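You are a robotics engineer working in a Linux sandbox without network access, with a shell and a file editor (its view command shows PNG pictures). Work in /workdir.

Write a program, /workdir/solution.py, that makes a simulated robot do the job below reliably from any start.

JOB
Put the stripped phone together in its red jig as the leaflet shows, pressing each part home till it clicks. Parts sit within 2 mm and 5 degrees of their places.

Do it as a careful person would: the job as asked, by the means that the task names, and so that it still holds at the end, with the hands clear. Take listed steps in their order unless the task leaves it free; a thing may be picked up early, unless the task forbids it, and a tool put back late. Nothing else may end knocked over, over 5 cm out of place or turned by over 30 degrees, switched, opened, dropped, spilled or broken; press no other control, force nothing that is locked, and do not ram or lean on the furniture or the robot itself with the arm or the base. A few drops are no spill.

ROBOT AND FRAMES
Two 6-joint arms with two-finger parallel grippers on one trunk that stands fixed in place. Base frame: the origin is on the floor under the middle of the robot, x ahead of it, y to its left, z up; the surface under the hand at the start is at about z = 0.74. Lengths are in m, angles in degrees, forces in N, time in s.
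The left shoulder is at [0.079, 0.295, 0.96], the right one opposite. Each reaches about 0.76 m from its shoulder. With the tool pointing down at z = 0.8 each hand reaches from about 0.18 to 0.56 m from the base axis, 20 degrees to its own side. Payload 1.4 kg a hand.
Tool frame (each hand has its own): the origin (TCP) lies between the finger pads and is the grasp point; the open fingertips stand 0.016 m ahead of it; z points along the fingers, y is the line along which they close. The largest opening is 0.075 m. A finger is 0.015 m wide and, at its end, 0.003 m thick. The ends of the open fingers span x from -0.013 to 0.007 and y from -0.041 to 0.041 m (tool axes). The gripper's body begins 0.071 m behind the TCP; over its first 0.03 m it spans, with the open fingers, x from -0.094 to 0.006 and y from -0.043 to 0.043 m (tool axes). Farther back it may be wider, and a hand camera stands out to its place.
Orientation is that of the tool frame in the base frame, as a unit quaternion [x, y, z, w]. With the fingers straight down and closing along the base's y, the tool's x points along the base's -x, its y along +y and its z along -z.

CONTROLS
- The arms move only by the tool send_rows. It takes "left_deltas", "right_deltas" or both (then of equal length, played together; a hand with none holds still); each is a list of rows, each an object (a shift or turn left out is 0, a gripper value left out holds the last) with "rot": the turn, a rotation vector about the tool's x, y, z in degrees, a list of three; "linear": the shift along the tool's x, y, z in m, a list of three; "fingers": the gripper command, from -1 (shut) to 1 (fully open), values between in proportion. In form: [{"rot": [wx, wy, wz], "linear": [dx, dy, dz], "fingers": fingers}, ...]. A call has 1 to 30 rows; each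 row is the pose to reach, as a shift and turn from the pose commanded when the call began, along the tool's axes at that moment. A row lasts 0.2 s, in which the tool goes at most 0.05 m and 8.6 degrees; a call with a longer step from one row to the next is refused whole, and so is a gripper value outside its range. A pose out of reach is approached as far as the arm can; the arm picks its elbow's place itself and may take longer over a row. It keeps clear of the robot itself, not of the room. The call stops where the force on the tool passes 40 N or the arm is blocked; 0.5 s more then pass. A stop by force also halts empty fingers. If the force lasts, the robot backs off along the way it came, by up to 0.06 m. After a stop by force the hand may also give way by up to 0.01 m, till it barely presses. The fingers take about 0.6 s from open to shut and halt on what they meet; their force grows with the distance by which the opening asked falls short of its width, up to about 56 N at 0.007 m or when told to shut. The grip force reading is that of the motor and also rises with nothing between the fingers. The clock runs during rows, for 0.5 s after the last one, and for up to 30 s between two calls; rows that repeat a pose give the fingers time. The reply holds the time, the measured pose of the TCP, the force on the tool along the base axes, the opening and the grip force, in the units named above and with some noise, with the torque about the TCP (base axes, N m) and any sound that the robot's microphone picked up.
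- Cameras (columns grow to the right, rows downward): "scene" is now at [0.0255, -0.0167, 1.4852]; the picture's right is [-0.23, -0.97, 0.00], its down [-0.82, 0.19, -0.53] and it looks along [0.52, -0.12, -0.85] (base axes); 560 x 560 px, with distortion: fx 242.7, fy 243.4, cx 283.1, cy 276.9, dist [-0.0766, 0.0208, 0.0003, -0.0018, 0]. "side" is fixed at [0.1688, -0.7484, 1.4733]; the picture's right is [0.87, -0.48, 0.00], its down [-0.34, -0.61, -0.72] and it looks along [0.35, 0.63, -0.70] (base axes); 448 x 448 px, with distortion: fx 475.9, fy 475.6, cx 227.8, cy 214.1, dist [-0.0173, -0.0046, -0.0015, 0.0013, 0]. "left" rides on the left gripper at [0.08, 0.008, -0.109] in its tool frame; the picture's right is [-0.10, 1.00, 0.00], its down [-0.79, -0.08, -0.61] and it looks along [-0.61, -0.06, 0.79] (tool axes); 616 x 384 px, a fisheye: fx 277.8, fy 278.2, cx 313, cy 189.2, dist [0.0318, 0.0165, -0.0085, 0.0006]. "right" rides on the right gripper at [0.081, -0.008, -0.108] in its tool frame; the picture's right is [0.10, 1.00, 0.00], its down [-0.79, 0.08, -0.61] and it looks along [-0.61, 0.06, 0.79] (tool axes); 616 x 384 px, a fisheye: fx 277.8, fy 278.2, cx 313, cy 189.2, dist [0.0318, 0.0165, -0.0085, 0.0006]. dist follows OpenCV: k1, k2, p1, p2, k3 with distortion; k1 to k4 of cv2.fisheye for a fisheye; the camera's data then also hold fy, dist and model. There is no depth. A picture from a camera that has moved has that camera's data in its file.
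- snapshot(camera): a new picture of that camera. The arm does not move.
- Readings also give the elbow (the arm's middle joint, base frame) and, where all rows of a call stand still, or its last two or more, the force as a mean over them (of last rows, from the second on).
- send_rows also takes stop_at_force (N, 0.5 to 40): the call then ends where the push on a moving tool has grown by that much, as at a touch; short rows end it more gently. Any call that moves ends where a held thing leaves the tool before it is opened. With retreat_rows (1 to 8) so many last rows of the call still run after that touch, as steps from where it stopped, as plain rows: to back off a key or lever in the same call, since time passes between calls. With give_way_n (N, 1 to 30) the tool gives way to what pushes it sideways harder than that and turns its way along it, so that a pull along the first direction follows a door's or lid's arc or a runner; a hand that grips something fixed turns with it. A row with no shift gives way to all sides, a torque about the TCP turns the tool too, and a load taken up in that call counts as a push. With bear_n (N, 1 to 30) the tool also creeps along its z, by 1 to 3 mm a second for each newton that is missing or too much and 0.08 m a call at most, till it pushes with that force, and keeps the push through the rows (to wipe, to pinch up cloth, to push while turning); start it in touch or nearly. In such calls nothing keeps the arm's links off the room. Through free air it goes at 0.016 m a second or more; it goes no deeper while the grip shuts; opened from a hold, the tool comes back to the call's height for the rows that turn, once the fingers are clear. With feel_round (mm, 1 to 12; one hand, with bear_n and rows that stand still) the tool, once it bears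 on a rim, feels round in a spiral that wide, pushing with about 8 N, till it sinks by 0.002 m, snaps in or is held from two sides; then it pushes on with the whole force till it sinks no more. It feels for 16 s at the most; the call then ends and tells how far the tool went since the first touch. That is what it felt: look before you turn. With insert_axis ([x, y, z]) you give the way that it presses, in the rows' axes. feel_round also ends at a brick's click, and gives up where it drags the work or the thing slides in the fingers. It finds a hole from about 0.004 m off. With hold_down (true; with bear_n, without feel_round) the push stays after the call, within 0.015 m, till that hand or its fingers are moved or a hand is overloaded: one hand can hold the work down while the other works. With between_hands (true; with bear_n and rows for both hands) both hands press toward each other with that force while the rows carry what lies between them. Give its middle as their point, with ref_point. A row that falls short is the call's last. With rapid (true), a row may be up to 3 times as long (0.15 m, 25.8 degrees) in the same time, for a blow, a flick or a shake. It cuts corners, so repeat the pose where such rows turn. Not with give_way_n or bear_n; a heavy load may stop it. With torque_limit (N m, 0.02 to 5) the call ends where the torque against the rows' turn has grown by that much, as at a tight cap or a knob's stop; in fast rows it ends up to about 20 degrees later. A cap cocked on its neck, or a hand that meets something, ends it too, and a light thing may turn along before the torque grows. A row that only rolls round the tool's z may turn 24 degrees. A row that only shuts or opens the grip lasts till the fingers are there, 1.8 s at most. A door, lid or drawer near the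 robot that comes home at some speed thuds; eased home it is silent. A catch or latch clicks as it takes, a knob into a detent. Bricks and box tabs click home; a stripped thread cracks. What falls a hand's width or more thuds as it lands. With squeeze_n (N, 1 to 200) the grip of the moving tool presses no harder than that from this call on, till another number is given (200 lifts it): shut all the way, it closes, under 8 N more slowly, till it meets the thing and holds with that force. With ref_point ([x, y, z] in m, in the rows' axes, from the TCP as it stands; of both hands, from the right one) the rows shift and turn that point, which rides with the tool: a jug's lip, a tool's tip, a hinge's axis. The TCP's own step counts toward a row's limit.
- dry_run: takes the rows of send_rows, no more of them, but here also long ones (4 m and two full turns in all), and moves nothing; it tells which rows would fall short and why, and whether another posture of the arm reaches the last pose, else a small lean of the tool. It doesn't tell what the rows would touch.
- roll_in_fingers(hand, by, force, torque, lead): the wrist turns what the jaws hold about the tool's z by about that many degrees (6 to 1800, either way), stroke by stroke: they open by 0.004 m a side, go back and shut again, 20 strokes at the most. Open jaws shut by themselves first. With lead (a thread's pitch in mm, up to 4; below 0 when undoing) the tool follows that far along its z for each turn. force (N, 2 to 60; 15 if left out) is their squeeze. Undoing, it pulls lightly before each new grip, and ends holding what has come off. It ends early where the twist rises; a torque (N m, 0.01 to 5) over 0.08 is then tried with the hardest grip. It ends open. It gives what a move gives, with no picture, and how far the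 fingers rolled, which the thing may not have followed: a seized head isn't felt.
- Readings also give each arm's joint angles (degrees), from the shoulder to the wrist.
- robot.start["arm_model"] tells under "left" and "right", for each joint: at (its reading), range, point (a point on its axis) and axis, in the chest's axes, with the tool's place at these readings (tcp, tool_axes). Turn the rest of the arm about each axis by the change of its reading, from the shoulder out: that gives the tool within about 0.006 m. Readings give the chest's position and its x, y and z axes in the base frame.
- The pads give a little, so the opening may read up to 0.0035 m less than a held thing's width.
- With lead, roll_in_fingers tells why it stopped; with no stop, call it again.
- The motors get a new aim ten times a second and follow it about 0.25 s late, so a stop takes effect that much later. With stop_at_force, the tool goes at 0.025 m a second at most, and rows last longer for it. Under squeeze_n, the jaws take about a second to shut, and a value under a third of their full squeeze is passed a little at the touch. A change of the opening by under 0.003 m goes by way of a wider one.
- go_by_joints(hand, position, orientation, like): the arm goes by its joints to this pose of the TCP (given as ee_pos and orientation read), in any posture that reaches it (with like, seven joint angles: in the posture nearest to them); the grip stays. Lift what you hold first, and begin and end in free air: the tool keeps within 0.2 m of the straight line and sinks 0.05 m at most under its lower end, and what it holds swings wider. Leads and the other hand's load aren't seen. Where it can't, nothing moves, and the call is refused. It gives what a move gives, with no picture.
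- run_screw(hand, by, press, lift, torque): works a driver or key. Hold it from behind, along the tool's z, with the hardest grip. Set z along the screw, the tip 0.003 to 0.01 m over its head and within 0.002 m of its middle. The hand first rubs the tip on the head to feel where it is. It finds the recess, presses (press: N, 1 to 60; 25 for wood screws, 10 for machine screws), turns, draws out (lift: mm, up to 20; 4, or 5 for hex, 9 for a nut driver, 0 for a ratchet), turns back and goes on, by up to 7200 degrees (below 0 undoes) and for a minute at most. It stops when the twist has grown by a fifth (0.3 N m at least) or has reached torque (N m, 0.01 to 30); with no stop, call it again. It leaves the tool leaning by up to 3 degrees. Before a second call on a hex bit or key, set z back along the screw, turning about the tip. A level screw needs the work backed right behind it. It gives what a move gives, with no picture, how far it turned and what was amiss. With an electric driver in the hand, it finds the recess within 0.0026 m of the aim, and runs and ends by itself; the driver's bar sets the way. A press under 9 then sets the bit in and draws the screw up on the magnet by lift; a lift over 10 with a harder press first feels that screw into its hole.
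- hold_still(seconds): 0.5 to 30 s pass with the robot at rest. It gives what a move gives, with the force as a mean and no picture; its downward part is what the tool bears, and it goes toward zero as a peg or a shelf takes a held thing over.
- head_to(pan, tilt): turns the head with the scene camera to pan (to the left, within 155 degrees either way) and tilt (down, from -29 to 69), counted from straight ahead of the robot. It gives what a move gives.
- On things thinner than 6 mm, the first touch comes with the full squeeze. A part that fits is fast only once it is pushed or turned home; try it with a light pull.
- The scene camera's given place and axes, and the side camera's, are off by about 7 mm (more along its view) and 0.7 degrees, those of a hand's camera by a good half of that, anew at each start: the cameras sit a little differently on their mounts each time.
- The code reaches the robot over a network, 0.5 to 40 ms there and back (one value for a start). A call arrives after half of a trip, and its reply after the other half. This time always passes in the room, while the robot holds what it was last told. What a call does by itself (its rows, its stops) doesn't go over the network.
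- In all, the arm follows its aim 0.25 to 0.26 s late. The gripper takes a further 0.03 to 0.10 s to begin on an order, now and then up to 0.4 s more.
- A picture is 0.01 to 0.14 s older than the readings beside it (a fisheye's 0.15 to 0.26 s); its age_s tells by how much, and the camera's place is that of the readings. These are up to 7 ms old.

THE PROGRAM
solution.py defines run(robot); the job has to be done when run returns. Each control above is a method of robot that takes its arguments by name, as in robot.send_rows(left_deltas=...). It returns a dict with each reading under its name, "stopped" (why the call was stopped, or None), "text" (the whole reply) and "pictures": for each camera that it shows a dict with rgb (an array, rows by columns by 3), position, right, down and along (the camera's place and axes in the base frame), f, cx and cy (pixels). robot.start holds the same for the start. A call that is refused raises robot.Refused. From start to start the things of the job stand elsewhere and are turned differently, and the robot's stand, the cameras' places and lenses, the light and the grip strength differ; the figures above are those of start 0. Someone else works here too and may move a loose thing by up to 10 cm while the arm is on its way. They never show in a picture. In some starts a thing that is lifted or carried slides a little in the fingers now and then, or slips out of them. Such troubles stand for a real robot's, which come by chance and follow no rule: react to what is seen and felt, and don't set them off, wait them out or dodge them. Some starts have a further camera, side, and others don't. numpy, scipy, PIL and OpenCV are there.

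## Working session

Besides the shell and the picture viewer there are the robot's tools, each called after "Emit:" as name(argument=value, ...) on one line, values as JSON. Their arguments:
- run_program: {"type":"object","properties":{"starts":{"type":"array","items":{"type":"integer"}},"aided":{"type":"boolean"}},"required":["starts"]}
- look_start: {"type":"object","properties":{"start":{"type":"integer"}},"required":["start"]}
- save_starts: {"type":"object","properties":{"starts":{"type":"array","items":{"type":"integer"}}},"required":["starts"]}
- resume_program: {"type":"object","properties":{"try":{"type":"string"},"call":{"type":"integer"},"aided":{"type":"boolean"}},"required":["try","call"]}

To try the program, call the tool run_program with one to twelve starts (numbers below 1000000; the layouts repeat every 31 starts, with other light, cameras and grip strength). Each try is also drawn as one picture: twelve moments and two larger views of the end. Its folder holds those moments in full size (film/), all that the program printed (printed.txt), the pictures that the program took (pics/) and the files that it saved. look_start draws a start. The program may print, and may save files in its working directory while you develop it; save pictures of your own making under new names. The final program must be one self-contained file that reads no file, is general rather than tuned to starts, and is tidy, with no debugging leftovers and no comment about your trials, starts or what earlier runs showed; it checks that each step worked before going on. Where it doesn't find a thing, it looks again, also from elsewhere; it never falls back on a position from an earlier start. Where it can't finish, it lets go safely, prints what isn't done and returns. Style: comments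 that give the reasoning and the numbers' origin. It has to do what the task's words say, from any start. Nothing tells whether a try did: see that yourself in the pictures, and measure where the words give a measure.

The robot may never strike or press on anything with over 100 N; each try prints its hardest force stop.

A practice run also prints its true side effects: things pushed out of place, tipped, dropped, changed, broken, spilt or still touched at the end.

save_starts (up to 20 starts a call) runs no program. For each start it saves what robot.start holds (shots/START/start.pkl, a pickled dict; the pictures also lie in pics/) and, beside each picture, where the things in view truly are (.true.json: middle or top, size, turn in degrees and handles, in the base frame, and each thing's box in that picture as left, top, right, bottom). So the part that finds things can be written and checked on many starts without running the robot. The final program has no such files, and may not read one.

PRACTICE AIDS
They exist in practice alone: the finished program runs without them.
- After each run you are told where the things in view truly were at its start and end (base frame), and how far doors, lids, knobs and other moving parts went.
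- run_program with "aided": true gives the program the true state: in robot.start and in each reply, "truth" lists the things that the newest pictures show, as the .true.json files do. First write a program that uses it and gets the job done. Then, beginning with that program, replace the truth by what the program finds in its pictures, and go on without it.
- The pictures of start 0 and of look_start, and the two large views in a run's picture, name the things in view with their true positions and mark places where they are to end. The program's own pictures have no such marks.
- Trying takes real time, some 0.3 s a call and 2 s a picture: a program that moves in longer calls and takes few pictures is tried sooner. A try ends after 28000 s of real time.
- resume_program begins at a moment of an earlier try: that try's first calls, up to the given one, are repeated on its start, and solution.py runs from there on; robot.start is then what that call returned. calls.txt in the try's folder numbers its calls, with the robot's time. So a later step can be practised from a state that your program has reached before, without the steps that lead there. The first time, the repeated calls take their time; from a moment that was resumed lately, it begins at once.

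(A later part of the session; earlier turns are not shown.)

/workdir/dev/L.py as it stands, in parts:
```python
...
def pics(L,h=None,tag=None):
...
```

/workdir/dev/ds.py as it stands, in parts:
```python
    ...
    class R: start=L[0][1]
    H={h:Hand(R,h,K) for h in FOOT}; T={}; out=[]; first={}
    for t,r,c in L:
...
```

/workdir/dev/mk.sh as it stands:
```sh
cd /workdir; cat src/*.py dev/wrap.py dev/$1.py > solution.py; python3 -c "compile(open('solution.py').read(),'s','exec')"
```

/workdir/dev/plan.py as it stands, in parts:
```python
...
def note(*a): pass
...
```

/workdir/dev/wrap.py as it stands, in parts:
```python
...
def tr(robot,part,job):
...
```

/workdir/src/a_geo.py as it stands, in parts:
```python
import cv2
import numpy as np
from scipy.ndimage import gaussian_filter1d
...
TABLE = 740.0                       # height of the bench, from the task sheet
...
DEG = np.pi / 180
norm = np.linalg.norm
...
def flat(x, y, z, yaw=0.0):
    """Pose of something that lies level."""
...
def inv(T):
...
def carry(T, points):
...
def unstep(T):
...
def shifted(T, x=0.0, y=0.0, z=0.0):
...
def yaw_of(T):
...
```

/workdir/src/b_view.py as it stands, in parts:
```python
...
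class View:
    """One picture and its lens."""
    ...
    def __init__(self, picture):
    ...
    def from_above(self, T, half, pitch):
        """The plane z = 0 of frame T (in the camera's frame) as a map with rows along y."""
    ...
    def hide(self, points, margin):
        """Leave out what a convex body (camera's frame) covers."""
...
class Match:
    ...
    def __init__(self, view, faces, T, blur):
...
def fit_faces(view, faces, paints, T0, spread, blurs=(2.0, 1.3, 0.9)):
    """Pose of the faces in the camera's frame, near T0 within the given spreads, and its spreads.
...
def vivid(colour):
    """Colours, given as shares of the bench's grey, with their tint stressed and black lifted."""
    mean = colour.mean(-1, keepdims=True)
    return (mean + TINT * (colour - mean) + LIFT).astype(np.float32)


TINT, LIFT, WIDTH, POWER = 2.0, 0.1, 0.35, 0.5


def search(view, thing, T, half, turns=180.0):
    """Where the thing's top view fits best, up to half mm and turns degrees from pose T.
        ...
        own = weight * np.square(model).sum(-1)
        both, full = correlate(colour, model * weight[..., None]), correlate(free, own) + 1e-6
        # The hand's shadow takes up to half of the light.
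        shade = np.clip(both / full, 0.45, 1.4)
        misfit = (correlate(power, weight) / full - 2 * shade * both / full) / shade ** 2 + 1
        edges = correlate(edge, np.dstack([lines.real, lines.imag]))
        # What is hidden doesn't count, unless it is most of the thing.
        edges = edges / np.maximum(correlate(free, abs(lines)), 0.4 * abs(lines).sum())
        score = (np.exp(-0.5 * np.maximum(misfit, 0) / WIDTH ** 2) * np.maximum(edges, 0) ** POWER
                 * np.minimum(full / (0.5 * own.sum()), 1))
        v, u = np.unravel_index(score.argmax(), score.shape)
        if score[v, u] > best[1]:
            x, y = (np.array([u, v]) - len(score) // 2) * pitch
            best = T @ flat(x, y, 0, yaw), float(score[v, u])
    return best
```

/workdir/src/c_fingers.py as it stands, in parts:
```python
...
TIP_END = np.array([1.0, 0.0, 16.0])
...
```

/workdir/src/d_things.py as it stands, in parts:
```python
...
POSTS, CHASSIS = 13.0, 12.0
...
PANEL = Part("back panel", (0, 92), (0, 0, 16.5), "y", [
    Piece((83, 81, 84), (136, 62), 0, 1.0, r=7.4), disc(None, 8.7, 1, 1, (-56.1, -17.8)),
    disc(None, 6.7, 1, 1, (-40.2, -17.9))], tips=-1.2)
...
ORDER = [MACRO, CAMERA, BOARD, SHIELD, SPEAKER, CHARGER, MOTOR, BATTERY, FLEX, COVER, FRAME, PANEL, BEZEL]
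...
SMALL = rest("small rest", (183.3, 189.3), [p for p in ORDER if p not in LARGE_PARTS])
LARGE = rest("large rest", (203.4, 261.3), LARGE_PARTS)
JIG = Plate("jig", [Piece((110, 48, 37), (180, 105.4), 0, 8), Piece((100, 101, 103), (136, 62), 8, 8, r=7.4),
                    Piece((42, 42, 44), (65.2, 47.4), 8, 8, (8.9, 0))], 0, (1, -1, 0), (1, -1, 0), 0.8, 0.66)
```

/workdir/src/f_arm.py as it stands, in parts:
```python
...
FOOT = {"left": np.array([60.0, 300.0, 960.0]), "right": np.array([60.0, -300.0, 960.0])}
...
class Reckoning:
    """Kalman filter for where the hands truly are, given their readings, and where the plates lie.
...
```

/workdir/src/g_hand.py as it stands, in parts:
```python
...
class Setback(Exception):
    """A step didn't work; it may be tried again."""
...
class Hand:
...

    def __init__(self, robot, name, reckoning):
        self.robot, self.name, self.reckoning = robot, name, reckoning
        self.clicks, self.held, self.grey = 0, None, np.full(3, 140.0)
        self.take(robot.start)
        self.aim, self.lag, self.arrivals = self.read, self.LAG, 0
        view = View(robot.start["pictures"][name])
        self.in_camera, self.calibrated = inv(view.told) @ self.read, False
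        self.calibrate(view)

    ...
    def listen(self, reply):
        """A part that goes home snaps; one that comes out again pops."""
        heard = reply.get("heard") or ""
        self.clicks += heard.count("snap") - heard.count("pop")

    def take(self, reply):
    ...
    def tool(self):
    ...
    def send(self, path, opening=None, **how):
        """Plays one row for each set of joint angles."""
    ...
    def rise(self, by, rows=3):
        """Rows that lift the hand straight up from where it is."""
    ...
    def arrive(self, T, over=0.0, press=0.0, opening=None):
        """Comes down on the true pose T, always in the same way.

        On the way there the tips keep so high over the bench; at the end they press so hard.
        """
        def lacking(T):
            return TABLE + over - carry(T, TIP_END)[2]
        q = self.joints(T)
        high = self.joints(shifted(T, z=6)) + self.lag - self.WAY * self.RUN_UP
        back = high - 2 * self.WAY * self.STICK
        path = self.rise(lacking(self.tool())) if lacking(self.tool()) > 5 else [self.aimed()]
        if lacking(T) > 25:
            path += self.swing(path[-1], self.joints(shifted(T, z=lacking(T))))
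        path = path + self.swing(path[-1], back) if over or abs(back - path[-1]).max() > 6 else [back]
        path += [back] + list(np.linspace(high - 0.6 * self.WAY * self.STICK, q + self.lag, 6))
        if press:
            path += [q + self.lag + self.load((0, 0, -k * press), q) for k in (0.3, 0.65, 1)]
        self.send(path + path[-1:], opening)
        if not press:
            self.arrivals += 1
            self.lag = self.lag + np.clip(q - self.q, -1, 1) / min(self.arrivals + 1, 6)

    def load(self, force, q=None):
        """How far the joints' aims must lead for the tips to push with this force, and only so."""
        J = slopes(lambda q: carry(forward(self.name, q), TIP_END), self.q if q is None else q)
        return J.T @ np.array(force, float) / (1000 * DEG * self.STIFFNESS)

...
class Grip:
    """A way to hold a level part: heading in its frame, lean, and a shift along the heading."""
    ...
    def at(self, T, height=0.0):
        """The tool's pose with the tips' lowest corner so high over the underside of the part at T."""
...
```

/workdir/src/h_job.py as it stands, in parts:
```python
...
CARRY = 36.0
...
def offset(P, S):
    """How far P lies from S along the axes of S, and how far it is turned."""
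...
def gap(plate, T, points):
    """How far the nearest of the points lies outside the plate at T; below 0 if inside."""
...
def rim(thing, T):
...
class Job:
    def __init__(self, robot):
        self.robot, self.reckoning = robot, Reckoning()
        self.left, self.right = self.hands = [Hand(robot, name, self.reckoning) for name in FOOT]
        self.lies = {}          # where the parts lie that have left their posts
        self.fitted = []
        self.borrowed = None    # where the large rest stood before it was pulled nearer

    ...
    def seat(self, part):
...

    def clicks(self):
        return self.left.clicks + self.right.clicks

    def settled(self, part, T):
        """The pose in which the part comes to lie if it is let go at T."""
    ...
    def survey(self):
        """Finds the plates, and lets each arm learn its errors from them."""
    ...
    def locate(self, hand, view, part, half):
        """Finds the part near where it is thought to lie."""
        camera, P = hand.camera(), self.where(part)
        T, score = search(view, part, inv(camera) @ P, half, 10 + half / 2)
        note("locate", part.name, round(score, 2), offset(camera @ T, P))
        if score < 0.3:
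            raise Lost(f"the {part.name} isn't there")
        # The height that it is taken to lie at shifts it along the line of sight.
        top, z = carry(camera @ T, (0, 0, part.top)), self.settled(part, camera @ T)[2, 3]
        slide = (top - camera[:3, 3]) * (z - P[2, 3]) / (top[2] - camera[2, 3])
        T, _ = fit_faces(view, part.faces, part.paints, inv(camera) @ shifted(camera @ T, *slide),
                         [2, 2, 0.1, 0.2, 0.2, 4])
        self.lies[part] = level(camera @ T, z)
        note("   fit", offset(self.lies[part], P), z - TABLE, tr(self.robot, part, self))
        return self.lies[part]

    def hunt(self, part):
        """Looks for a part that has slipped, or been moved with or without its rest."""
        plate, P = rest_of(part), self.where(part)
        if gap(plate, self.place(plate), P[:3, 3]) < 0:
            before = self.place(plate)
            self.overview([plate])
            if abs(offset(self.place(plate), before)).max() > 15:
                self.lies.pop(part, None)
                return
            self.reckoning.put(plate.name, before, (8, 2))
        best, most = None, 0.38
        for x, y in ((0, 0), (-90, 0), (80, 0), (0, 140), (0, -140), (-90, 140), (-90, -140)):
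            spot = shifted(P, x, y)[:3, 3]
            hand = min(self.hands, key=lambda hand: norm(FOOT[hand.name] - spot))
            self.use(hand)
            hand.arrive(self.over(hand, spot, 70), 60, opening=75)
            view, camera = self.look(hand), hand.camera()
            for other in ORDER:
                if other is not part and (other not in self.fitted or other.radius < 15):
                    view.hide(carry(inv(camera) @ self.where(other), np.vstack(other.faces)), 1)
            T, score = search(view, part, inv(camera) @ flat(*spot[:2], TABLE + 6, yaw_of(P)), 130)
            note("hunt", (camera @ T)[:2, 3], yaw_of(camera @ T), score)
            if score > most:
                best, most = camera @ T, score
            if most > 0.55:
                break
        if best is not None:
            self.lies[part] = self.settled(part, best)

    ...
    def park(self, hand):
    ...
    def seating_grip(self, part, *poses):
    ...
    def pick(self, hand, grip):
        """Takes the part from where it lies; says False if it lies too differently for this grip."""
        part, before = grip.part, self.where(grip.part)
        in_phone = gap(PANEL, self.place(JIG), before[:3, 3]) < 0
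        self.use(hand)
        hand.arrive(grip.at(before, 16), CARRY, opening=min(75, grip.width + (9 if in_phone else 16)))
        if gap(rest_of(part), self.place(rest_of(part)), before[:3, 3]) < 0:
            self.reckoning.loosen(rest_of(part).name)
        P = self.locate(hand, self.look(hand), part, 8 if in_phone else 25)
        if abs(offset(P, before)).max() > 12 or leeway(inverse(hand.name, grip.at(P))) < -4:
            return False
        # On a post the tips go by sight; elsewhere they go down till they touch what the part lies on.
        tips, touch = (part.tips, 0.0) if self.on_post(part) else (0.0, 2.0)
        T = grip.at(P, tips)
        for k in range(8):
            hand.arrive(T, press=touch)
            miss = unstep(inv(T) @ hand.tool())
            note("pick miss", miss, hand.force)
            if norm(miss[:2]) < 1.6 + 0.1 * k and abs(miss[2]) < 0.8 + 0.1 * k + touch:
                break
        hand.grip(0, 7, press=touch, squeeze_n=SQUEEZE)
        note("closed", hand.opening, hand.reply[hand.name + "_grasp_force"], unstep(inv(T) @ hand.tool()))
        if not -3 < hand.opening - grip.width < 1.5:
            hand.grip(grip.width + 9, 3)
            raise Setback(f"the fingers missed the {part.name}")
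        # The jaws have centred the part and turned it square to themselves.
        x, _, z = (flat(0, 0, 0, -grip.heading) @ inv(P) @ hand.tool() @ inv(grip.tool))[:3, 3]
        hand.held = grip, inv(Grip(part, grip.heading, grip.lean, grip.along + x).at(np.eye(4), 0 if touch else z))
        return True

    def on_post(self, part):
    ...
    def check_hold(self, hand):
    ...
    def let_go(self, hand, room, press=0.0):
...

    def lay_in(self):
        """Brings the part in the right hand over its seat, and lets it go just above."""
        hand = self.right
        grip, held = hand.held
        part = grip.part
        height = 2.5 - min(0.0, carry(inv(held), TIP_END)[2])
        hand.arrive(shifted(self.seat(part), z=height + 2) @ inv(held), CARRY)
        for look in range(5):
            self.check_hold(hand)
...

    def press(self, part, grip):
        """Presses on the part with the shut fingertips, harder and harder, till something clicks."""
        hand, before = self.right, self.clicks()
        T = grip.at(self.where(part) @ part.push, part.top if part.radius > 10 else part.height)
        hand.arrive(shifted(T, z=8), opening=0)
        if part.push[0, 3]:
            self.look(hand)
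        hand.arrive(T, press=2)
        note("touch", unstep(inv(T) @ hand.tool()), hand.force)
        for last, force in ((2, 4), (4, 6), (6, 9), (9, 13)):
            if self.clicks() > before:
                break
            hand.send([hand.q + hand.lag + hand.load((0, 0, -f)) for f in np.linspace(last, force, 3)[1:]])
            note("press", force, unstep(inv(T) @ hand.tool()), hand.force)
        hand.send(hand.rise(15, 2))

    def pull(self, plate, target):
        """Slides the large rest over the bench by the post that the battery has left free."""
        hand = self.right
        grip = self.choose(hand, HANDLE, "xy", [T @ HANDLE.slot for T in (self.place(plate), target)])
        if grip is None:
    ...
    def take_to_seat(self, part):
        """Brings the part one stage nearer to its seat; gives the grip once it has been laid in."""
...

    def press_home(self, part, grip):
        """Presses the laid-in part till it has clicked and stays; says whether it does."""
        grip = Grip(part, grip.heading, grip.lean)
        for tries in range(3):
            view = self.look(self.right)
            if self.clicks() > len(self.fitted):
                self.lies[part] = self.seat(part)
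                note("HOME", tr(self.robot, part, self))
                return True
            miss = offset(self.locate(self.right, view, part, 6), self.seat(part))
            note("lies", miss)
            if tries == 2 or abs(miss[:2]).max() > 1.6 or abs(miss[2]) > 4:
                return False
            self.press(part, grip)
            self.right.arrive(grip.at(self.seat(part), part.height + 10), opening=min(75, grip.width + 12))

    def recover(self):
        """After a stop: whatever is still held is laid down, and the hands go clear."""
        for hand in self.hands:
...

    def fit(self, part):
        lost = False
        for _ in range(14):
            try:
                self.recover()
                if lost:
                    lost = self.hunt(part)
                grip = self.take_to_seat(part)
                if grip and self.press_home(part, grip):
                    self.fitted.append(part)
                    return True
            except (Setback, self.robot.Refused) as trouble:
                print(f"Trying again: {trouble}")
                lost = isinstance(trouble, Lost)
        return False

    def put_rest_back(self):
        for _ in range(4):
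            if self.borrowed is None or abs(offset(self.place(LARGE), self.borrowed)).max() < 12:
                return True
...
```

```bash
cd /workdir; python3 - <<'EOF'
import re
def sub(f,a,b,n=1):
    s=open(f).read(); assert s.count(a)>=1,(f,a); open(f,'w').write(s.replace(a,b) if n==0 else s.replace(a,b,n))
# search constants
sub('src/b_view.py','''    return (mean + TINT * (colour - mean) + LIFT).astype(np.float32)


TINT, LIFT, WIDTH, POWER = 2.0, 0.1, 0.35, 0.5
''','''    return (mean + 2 * (colour - mean) + 0.1).astype(np.float32)
''')
sub('src/b_view.py','''(np.exp(-0.5 * np.maximum(misfit, 0) / WIDTH ** 2) * np.maximum(edges, 0) ** POWER''','''(np.exp(-0.5 * np.maximum(misfit, 0) / 0.35 ** 2) * np.sqrt(np.maximum(edges, 0))''')
# sounds
sub('src/g_hand.py','''    def __init__(self, robot, name, reckoning):
        self.robot, self.name, self.reckoning = robot, name, reckoning
        self.clicks, self.held, self.grey = 0, None, np.full(3, 140.0)''','''    def __init__(self, robot, name, reckoning, sounds):
        self.robot, self.name, self.reckoning, self.sounds = robot, name, reckoning, sounds
        self.held, self.grey = None, np.full(3, 140.0)''')
sub('src/g_hand.py','''        heard = reply.get("heard") or ""
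        self.clicks += heard.count("snap") - heard.count("pop")
''','''        self.sounds += re.findall("snap|pop", reply.get("heard") or "")
''')
sub('src/a_geo.py','import cv2\n','import re\n\nimport cv2\n')
sub('src/g_hand.py','''        if not press:
            self.arrivals += 1''','''        if not press and not self.touches():
            self.arrivals += 1''')
sub('src/g_hand.py','''    def load(self, force, q=None):''','''    def touches(self):
        """After an arrival in free air, friction shows as less than 3 N."""
        return norm(self.force) > 3

    def load(self, force, q=None):''')
EOF
python3 - <<'EOF'
s=open('/workdir/src/h_job.py').read()
def sub(a,b):
    global s
    assert s.count(a)==1,(s.count(a),a); s=s.replace(a,b)
def between(a,b,new):
    global s
    i=s.index(a); j=s.index(b,i); s=s[:i]+new+s[j:]
sub('''        self.robot, self.reckoning = robot, Reckoning()
        self.left, self.right = self.hands = [Hand(robot, name, self.reckoning) for name in FOOT]
''','''        self.robot, self.reckoning, self.sounds = robot, Reckoning(), []
        self.left, self.right = self.hands = [Hand(robot, name, self.reckoning, self.sounds) for name in FOOT]
''')
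sub('''    def clicks(self):
        return self.left.clicks + self.right.clicks
''','''    def clicks(self):
        """How many parts are home, going by the sounds."""
        return self.sounds.count("snap") - self.sounds.count("pop")
''')
sub('''        if score < 0.3:
''','''        # The farther from its expected place, the better the match has to be.
        if score < np.interp(norm(offset(camera @ T, P)[:2]), (3, 10), (0.22, 0.38)):
''')
sub('best, most = None, 0.38','best, most = None, 0.4')
sub('if most > 0.55:','if most > 0.62:')
between('        # On a post the tips go by sight','        hand.grip(0, 7, press=touch','''        # On a post, and over the phone's pocket walls, the tips go by sight; elsewhere they go
        # down till they touch what the part lies on.
        tips = part.tips if self.on_post(part) else min(0.8, part.top - 1.1) if in_phone else 0.0
        touch = 0.0 if in_phone or self.on_post(part) else 2.0
        T = grip.at(P, tips)
        for k in range(10):
            hand.arrive(T, press=touch)
            miss = unstep(inv(T) @ hand.tool())
            note("pick miss", miss, hand.force)
            if norm(miss[:2]) < 1.6 + 0.1 * k and abs(miss[2]) < (0.4 if in_phone else 0.8) + 0.1 * k + touch:
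                break
''')
between('    def lay_in(self):','    def press(self, part, grip):','''    def hover(self, part):
        """How high over its seat a part is clear of the pocket's rim and of its neighbours."""
        tops = [p.seat[2, 3] + p.height for p in self.fitted if gap(part, part.seat, rim(p, p.seat)) < 4]
        return max(part.proud + 2, max(tops, default=0) + 1.2 - part.seat[2, 3])

    def measure_hold(self, view, grip, held):
        """The held part's pose in the tool's frame. It may have slid along the jaws, but hardly else."""
        part, T = grip.part, self.right.in_camera @ held
        along = np.array([1.0, 0.0] if grip.heading % 180 == 0 else [0.0, 1.0])
        found, score = search(view, part, T, 10, 3)
        note("held search", score, offset(found, T))
        if score > 0.55:
            T = T @ flat(*along * offset(found, T)[:2], 0)
        spread = np.r_[0.2 + 2.5 * along, 0.3 + part.radius / 100, 0.2 + along[::-1] * part.radius / 50, 0.5]
        T, spread = fit_faces(view, part.faces, part.paints, T, spread, (3, 2, 1.3, 0.9))
        note("in hand", unstep(inv(self.right.in_camera @ held) @ T), spread, self.right.opening)
        return inv(self.right.in_camera) @ T

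    def lay_in(self):
        """Brings the part in the right hand over its seat, and lets it go just above."""
        hand = self.right
        grip, as_taken = hand.held
        part, held = grip.part, as_taken
        height = self.hover(part) - min(0.0, carry(inv(held), TIP_END)[2]) * (part is not PANEL)

        def near(within):
            miss = unstep(inv(self.seat(part)) @ hand.tool() @ held)
            note("   miss", miss, hand.force, tr(self.robot, part, self) if within == 0.8 + 0.1 * look else "")
            return (norm(miss[:2]) + abs(miss[5]) * DEG * part.radius / 2 < within
                    and miss[2] < height + 1.5 and not hand.touches())
        hand.arrive(shifted(self.seat(part), z=height + 3) @ inv(held), CARRY)
        for look in range(5):
            self.check_hold(hand)
            view = self.look(hand)
            if JIG not in view.plates:
                raise Setback("the jig isn't in sight")
            held = self.measure_hold(view, grip, as_taken)
            hand.held = grip, held
            if near(0.8 + 0.1 * look):
                break
            # Friction allows no small corrections, so the hand comes down afresh till it is near enough.
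            for k in range(12):
                hand.arrive(shifted(self.seat(part), z=height) @ inv(held))
                if near(0.6 + 0.05 * k):
                    break
                height += 0.3 * hand.touches()
        self.let_go(hand, 7)
        note("opened", unstep(inv(self.seat(part)) @ hand.tool() @ held))
        hand.arrive(shifted(self.seat(part), z=height + 8) @ inv(held), opening=min(75, grip.width + 12))
        return grip

''')
sub('''        hand, before = self.right, self.clicks()
''','''        hand, heard = self.right, len(self.sounds)
''')
sub('''            if self.clicks() > before:
                break
            hand.send([hand.q''','''            if "snap" in self.sounds[heard:]:
                break
            hand.send([hand.q''')
sub('''        hand.send(hand.rise(15, 2))
''','''        hand.send(hand.rise(15, 2))
        self.inspect(part, grip)

    def inspect(self, part, grip):
        self.right.arrive(grip.at(self.seat(part), part.height + 10), CHASSIS + 10, opening=min(75, grip.width + 12))
''')
between('    def press_home(self, part, grip):','    def recover(self):','''    def lies_right(self, part, view):
        miss = offset(self.locate(self.right, view, part, 6), self.seat(part))
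        note("lies", miss)
        return abs(miss[:2]).max() < 1.6 and abs(miss[2]) < 4

    def press_home(self, part, grip, heard):
        """Presses the laid-in part till it has clicked and stays; says whether it does."""
        grip = Grip(part, grip.heading, grip.lean)
        for tries in range(3):
            view = self.look(self.right)
            if self.sounds[heard:][-1:] == ["snap"]:
                break
            if not self.lies_right(part, view):
                return False
            if tries < 2:
                self.press(part, grip)
        note("HOME?", self.sounds[heard:], tr(self.robot, part, self))
        return "snap" in self.sounds[heard:]

    def mend(self):
        """A pop tells that a part has come out, but not which: those on top are pressed again."""
        last = self.fitted[-1]
        on_top = [p for i, p in enumerate(self.fitted)
                  if all(gap(q, q.seat, (p.seat @ p.push)[:3, 3]) > 0 for q in self.fitted[i + 1:])]
        for part in sorted(on_top, key=lambda p: (p is last, gap(last, last.seat, rim(p, p.seat)))):
            if self.clicks() >= len(self.fitted):
                return
            note("mend", part.name)
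            grip = self.seating_grip(part)
            self.inspect(part, grip)
            self.fitted.remove(part)
            if not self.lies_right(part, self.look(self.right)):
                return
            self.fitted = [p for p in ORDER if p is part or p in self.fitted]
            self.lies[part] = self.seat(part)
            self.press(part, grip)

''')
between('    def fit(self, part):','    def put_rest_back','''    def fit(self, part):
        lost, heard = False, len(self.sounds)
        for _ in range(14):
            try:
                self.recover()
                if lost:
                    lost = self.hunt(part)
                grip = self.take_to_seat(part)
                if grip and self.press_home(part, grip, heard):
                    self.lies[part] = self.seat(part)
                    self.fitted = [p for p in ORDER if p is part or p in self.fitted]
                    self.mend()
                    return True
            except (Setback, self.robot.Refused) as trouble:
                print(f"Trying again: {trouble}")
                lost = isinstance(trouble, Lost)
        return False

''')
open('/workdir/src/h_job.py','w').write(s)
EOF
cat > dev/e7.py <<'EOF'
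def main(robot):
    job=Job(robot)
    job.survey()
    for _ in range(18):
        todo=[p for p in ORDER if p not in job.fitted]
        if not todo: break
        part=todo[0]
        print('=====',part.name,robot.n,robot.last['clock'],job.clicks()); robot.tag=part.name
        if not job.fit(part):
            print('FAILED',part.name); break
    print('rest back',job.put_rest_back(),'clicks',job.clicks())
    for h in job.hands: job.park(h)
EOF
sed -i 's/H={h:Hand(R,h,K) for h in FOOT}/H={h:Hand(R,h,K,[]) for h in FOOT}/' dev/ds.py
sh dev/mk.sh e7
cat > dev/o1.py <<'EOF'
# overview scores on the logged head pictures
exec(open('/workdir/dev/L.py').read())
for run in sys.argv[1:]:
    L=load(run)
    for i,h,p,r in pics(L,'scene')[:1]:
        view=View(p); bench = inv(view.told) @ flat(500, -150, TABLE)
        colour, free = view.from_above(bench, 170, 5); view.grey = np.median(colour[free], 0)
        for plate in (JIG,SMALL,LARGE):
            t=time.time(); T,score=search(view,plate,bench,450); U=view.told@T
            v2=View(p); v2.grey=view.grey; v2.hide(carry(T,np.vstack(plate.faces)),1); F,f=search(v2,plate,bench,450)
            print(run,plate.name,U[:2,3],round(yaw_of(U),1),round(score,2),'false',round(f,2),(view.told@F)[:2,3],round(time.time()-t,1))
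EOF
python3 dev/o1.py 017_start7 017_start11 014_start0
```

```text
017_start7 jig [ 533. -135.] -88.8 0.85 false 0.22 [ 893. -339.] 16.8
017_start7 small rest [529.64 143.15] -92.1 0.72 false 0.34 [618.58  54.21] 16.7
017_start7 large rest [ 475.17 -402.49] -83.6 0.69 false 0.47 [ 317.88 -406.63] 12.8
017_start11 jig [ 494. -138.] -88.8 0.84 false 0.23 [ 953. -378.] 16.5
017_start11 small rest [473.65 153.03] -107.1 0.71 false 0.33 [348.49 162.91] 18.0
017_start11 large rest [ 508.28 -390.07] -92.1 0.66 false 0.5 [ 334.43 -402.49] 12.8
```

```bash
cd /workdir; sed -i 's/ \* (part is not PANEL)$//' src/h_job.py; sh dev/mk.sh e7
```

```text
(no output)
```

Emit:
run_program(starts=[7,11], aided=true)

```text
start 7: the program ran to its end; ended at 539 s after 231 calls; force stops 5, the hardest at 232 N; side effects: hs shield is still touched; picture: runs/018_start7/film.png
truly, at the start (base frame, m): main camera middle [0.464, 0.139, 0.755], turned -94.0 degrees; green main board middle [0.522, 0.197, 0.755], turned -94.0 degrees; copper shield middle [0.578, 0.069, 0.754], turned -94.0 degrees; blue charging board middle [0.514, 0.074, 0.754], turned -94.0 degrees; black loudspeaker middle [0.586, 0.193, 0.755], turned -94.0 degrees; white phone battery middle [0.37, -0.358, 0.755], turned -85.0 degrees; orange flex strip middle [0.379, -0.464, 0.754], turned -85.0 degrees; black board cover middle [0.58, 0.131, 0.756], turned -94.0 degrees; silver inner frame middle [0.462, -0.403, 0.756], turned -85.0 degrees; grey back panel middle [0.558, -0.395, 0.754], turned -85.0 degrees; twin lens bezel middle [0.518, 0.135, 0.754], turned -94.0 degrees; bare chassis middle [0.528, -0.14, 0.75], turned -90.0 degrees; small parts rest middle [0.526, 0.135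, 0.746], turned -94.0 degrees
truly, at the end (base frame, m): main camera middle [0.51, -0.084, 0.753], turned -90.0 degrees; macro camera middle [0.51, -0.1, 0.753], turned -90.0 degrees; green main board middle [0.536, -0.095, 0.752], turned -91.0 degrees; copper shield middle [0.343, 0.273, 0.816], turned -89.0 degrees; vibration motor middle [0.469, 0.201, 0.755], turned -94.0 degrees; blue charging board middle [0.514, 0.074, 0.754], turned -94.0 degrees; black loudspeaker middle [0.586, 0.193, 0.755], turned -94.0 degrees; white phone battery middle [0.37, -0.358, 0.755], turned -85.0 degrees; orange flex strip middle [0.379, -0.464, 0.754], turned -85.0 degrees; black board cover middle [0.58, 0.131, 0.756], turned -94.0 degrees; silver inner frame middle [0.462, -0.403, 0.756], turned -85.0 degrees; grey back panel middle [0.558, -0.395, 0.754], turned -85.0 degrees; twin lens bezel middle [0.518, 0.136, 0.754], turned -94.0 degrees; large parts rest middle [0.466, -0.402, 0.746], turned -85.0 degrees; bare chassis middle [0.528, -0.14, 0.75], turned -90.0 degrees; small parts rest middle [0.526, 0.135, 0.746], turned -94.0 degrees
ows] ['stops so far: 5, the hardest at 232 N']
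   [217 go_by_joints] ['stops so far: 5, the hardest at 232 N']
   spot [ 370. -150.] -90.0 80.50152224828152 Grip(90, 12, 0)
   [218 send_rows] ['left hand out of reach, approached as far as the arm can: row 11 (row 11: the arm would meet the other arm; short by 0.008 m and 1.0 degrees)', 'the left forearm leant on something, up to 5 N', 'stops so far: 5, the hardest at 232 N']
Trying again: the left arm stopped: out of reach
   [219 send_rows] ['stops so far: 5, the hardest at 232 N']
   [220 go_by_joints] ['stops so far: 5, the hardest at 232 N']
   spot [ 370. -150.] -90.0 80.50152224828152 Grip(90, 12, 0)
   [221 send_rows] ['left hand out of reach, approached as far as the arm can: row 5 (row 5: the arm would meet the other arm; short by 0.003 m and 1.0 degrees)', 'stops so far: 5, the hardest at 232 N']
Trying again: the left arm stopped: out of reach
   [222 send_rows] ['stops so far: 5, the hardest at 232 N']
   [223 go_by_joints] ['stops so far: 5, the hardest at 232 N']
   spot [ 370. -150.] -90.0 80.50152224828152 Grip(90, 12, 0)
   [224 send_rows] ['left hand out of reach, approached as far as the arm can: row 11 (row 11: the arm would meet the other arm; short by 0.009 m and 1.0 degrees)', 'the left forearm leant on something, up to 4 N', 'stops so far: 5, the hardest at 232 N']
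Trying again: the left arm stopped: out of reach
   [225 send_rows] ['stops so far: 5, the hardest at 232 N']
   [226 go_by_joints] ['stops so far: 5, the hardest at 232 N']
   spot [ 370. -150.] -90.0 80.50152224828152 Grip(90, 12, 0)
   [227 send_rows] ['left hand out of reach, approached as far as the arm can: row 10 (row 10: the arm would meet the other arm; short by 0.003 m and 0.0 degrees)', 'stops so far: 5, the hardest at 232 N']
Trying again: the left arm stopped: out of reach
   [228 send_rows] ['stops so far: 5, the hardest at 232 N']
   [229 go_by_joints] ['stops so far: 5, the hardest at 232 N']
   spot [ 370. -150.] -90.0 80.50152224828152 Grip(90, 12, 0)
   [230 send_rows] ['left hand out of reach, approached as far as the arm can: row 11 (row 11: the arm would meet the other arm; short by 0.008 m and 1.0 degrees)', 'stops so far: 5, the hardest at 232 N']
Trying again: the left arm stopped: out of reach
FAILED copper shield
rest back True clicks 3
   [231 send_rows] ['stops so far: 5, the hardest at 232 N']
real time 788 {'go_by_joints': (15, 17), 'snapshot': (38, 87), 'send_rows': (178, 638)} clock 539.0

start 11: the program ran to its end; ended at 410 s after 174 calls; force stops 0; side effects: hs shield is still touched; picture: runs/018_start11/film.png
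truly, at the start (base frame, m): main camera middle [0.4, 0.168, 0.755], turned -108.0 degrees; macro camera middle [0.38, 0.109, 0.755], turned -108.0 degrees; green main board middle [0.471, 0.21, 0.755], turned -108.0 degrees; copper shield middle [0.492, 0.072, 0.754], turned -108.0 degrees; vibration motor middle [0.419, 0.227, 0.755], turned -108.0 degrees; blue charging board middle [0.431, 0.092, 0.754], turned -108.0 degrees; black loudspeaker middle [0.531, 0.189, 0.755], turned -108.0 degrees; white phone battery middle [0.395, -0.332, 0.755], turned -92.0 degrees; orange flex strip middle [0.391, -0.438, 0.754], turned -92.0 degrees; black board cover middle [0.51, 0.131, 0.756], turned -108.0 degrees; silver inner frame middle [0.481, -0.388, 0.756], turned -92.0 degrees; grey back panel middle [0.577, -0.392, 0.754], turned -92.0 degrees; twin lens bezel middle [0.451, 0.151, 0.754], turned -108.0 degrees; small parts rest middle [0.459, 0.148, 0.746], turned -108.0 degrees; orange plug middle [0.379, 0.523, 0.745], turned -90.0 degrees; bare chassis middle [0.478, -0.14, 0.75], turned -90.0 degrees
truly, at the end (base frame, m): main camera middle [0.46, -0.084, 0.753], turned -90.0 degrees; macro camera middle [0.46, -0.1, 0.753], turned -90.0 degrees; green main board middle [0.486, -0.095, 0.752], turned -90.0 degrees; copper shield middle [0.328, 0.274, 0.819], turned 1.0 degrees; vibration motor middle [0.419, 0.227, 0.755], turned -109.0 degrees; blue charging board middle [0.431, 0.092, 0.754], turned -109.0 degrees; black loudspeaker middle [0.531, 0.189, 0.755], turned -109.0 degrees; white phone battery middle [0.395, -0.332, 0.755], turned -92.0 degrees; orange flex strip middle [0.391, -0.438, 0.754], turned -92.0 degrees; black board cover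 middle [0.51, 0.131, 0.756], turned -109.0 degrees; silver inner frame middle [0.481, -0.388, 0.756], turned -92.0 degrees; grey back panel middle [0.577, -0.392, 0.754], turned -92.0 degrees; twin lens bezel middle [0.451, 0.151, 0.754], turned -109.0 degrees; small parts rest middle [0.458, 0.148, 0.746], turned -109.0 degrees; bare chassis middle [0.478, -0.14, 0.75], turned -90.0 degrees; large parts rest middle [0.485, -0.388, 0.746], turned -92.0 degrees
s far as the arm can: row 7 (row 7: the arm would meet the other arm; short by 0.024 m and 3.0 degrees)']
Trying again: the left arm stopped: out of reach
   spot [ 340. -125.] -150.0 79.32127134729231 Grip(180, 0, 0)
   [151 send_rows] ['left hand out of reach, approached as far as the arm can: row 7 (row 7: the arm would meet the other arm; short by 0.024 m and 2.0 degrees)']
Trying again: the left arm stopped: out of reach
   spot [ 340. -125.] -150.0 79.32127134729231 Grip(180, 0, 0)
   [154 send_rows] ['left hand out of reach, approached as far as the arm can: row 7 (row 7: the arm would meet the other arm; short by 0.025 m and 3.0 degrees)']
Trying again: the left arm stopped: out of reach
   spot [ 340. -125.] -150.0 79.32127134729231 Grip(180, 0, 0)
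   [157 send_rows] ['left hand out of reach, approached as far as the arm can: row 7 (row 7: the arm would meet the other arm; short by 0.025 m and 3.0 degrees)']
Trying again: the left arm stopped: out of reach
   spot [ 340. -125.] -150.0 79.32127134729231 Grip(180, 0, 0)
   [160 send_rows] ['left hand out of reach, approached as far as the arm can: row 7 (row 7: the arm would meet the other arm; short by 0.025 m and 3.0 degrees)']
Trying again: the left arm stopped: out of reach
   spot [ 340. -125.] -150.0 79.32127134729231 Grip(180, 0, 0)
   [163 send_rows] ['left hand out of reach, approached as far as the arm can: row 7 (row 7: the arm would meet the other arm; short by 0.026 m and 3.0 degrees)']
Trying again: the left arm stopped: out of reach
   spot [ 340. -125.] -150.0 79.32127134729231 Grip(180, 0, 0)
   [166 send_rows] ['left hand out of reach, approached as far as the arm can: row 7 (row 7: the arm would meet the other arm; short by 0.023 m and 2.0 degrees)']
Trying again: the left arm stopped: out of reach
   spot [ 340. -125.] -150.0 79.32127134729231 Grip(180, 0, 0)
   [169 send_rows] ['left hand out of reach, approached as far as the arm can: row 7 (row 7: the arm would meet the other arm; short by 0.025 m and 3.0 degrees)']
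Trying again: the left arm stopped: out of reach
   spot [ 340. -125.] -150.0 79.32127134729231 Grip(180, 0, 0)
   [172 send_rows] ['left hand out of reach, approached as far as the arm can: row 7 (row 7: the arm would meet the other arm; short by 0.024 m and 3.0 degrees)']
Trying again: the left arm stopped: out of reach
FAILED copper shield
rest back True clicks 3
real time 608 {'go_by_joints': (15, 21), 'snapshot': (33, 79), 'send_rows': (126, 463)} clock 410.2
```

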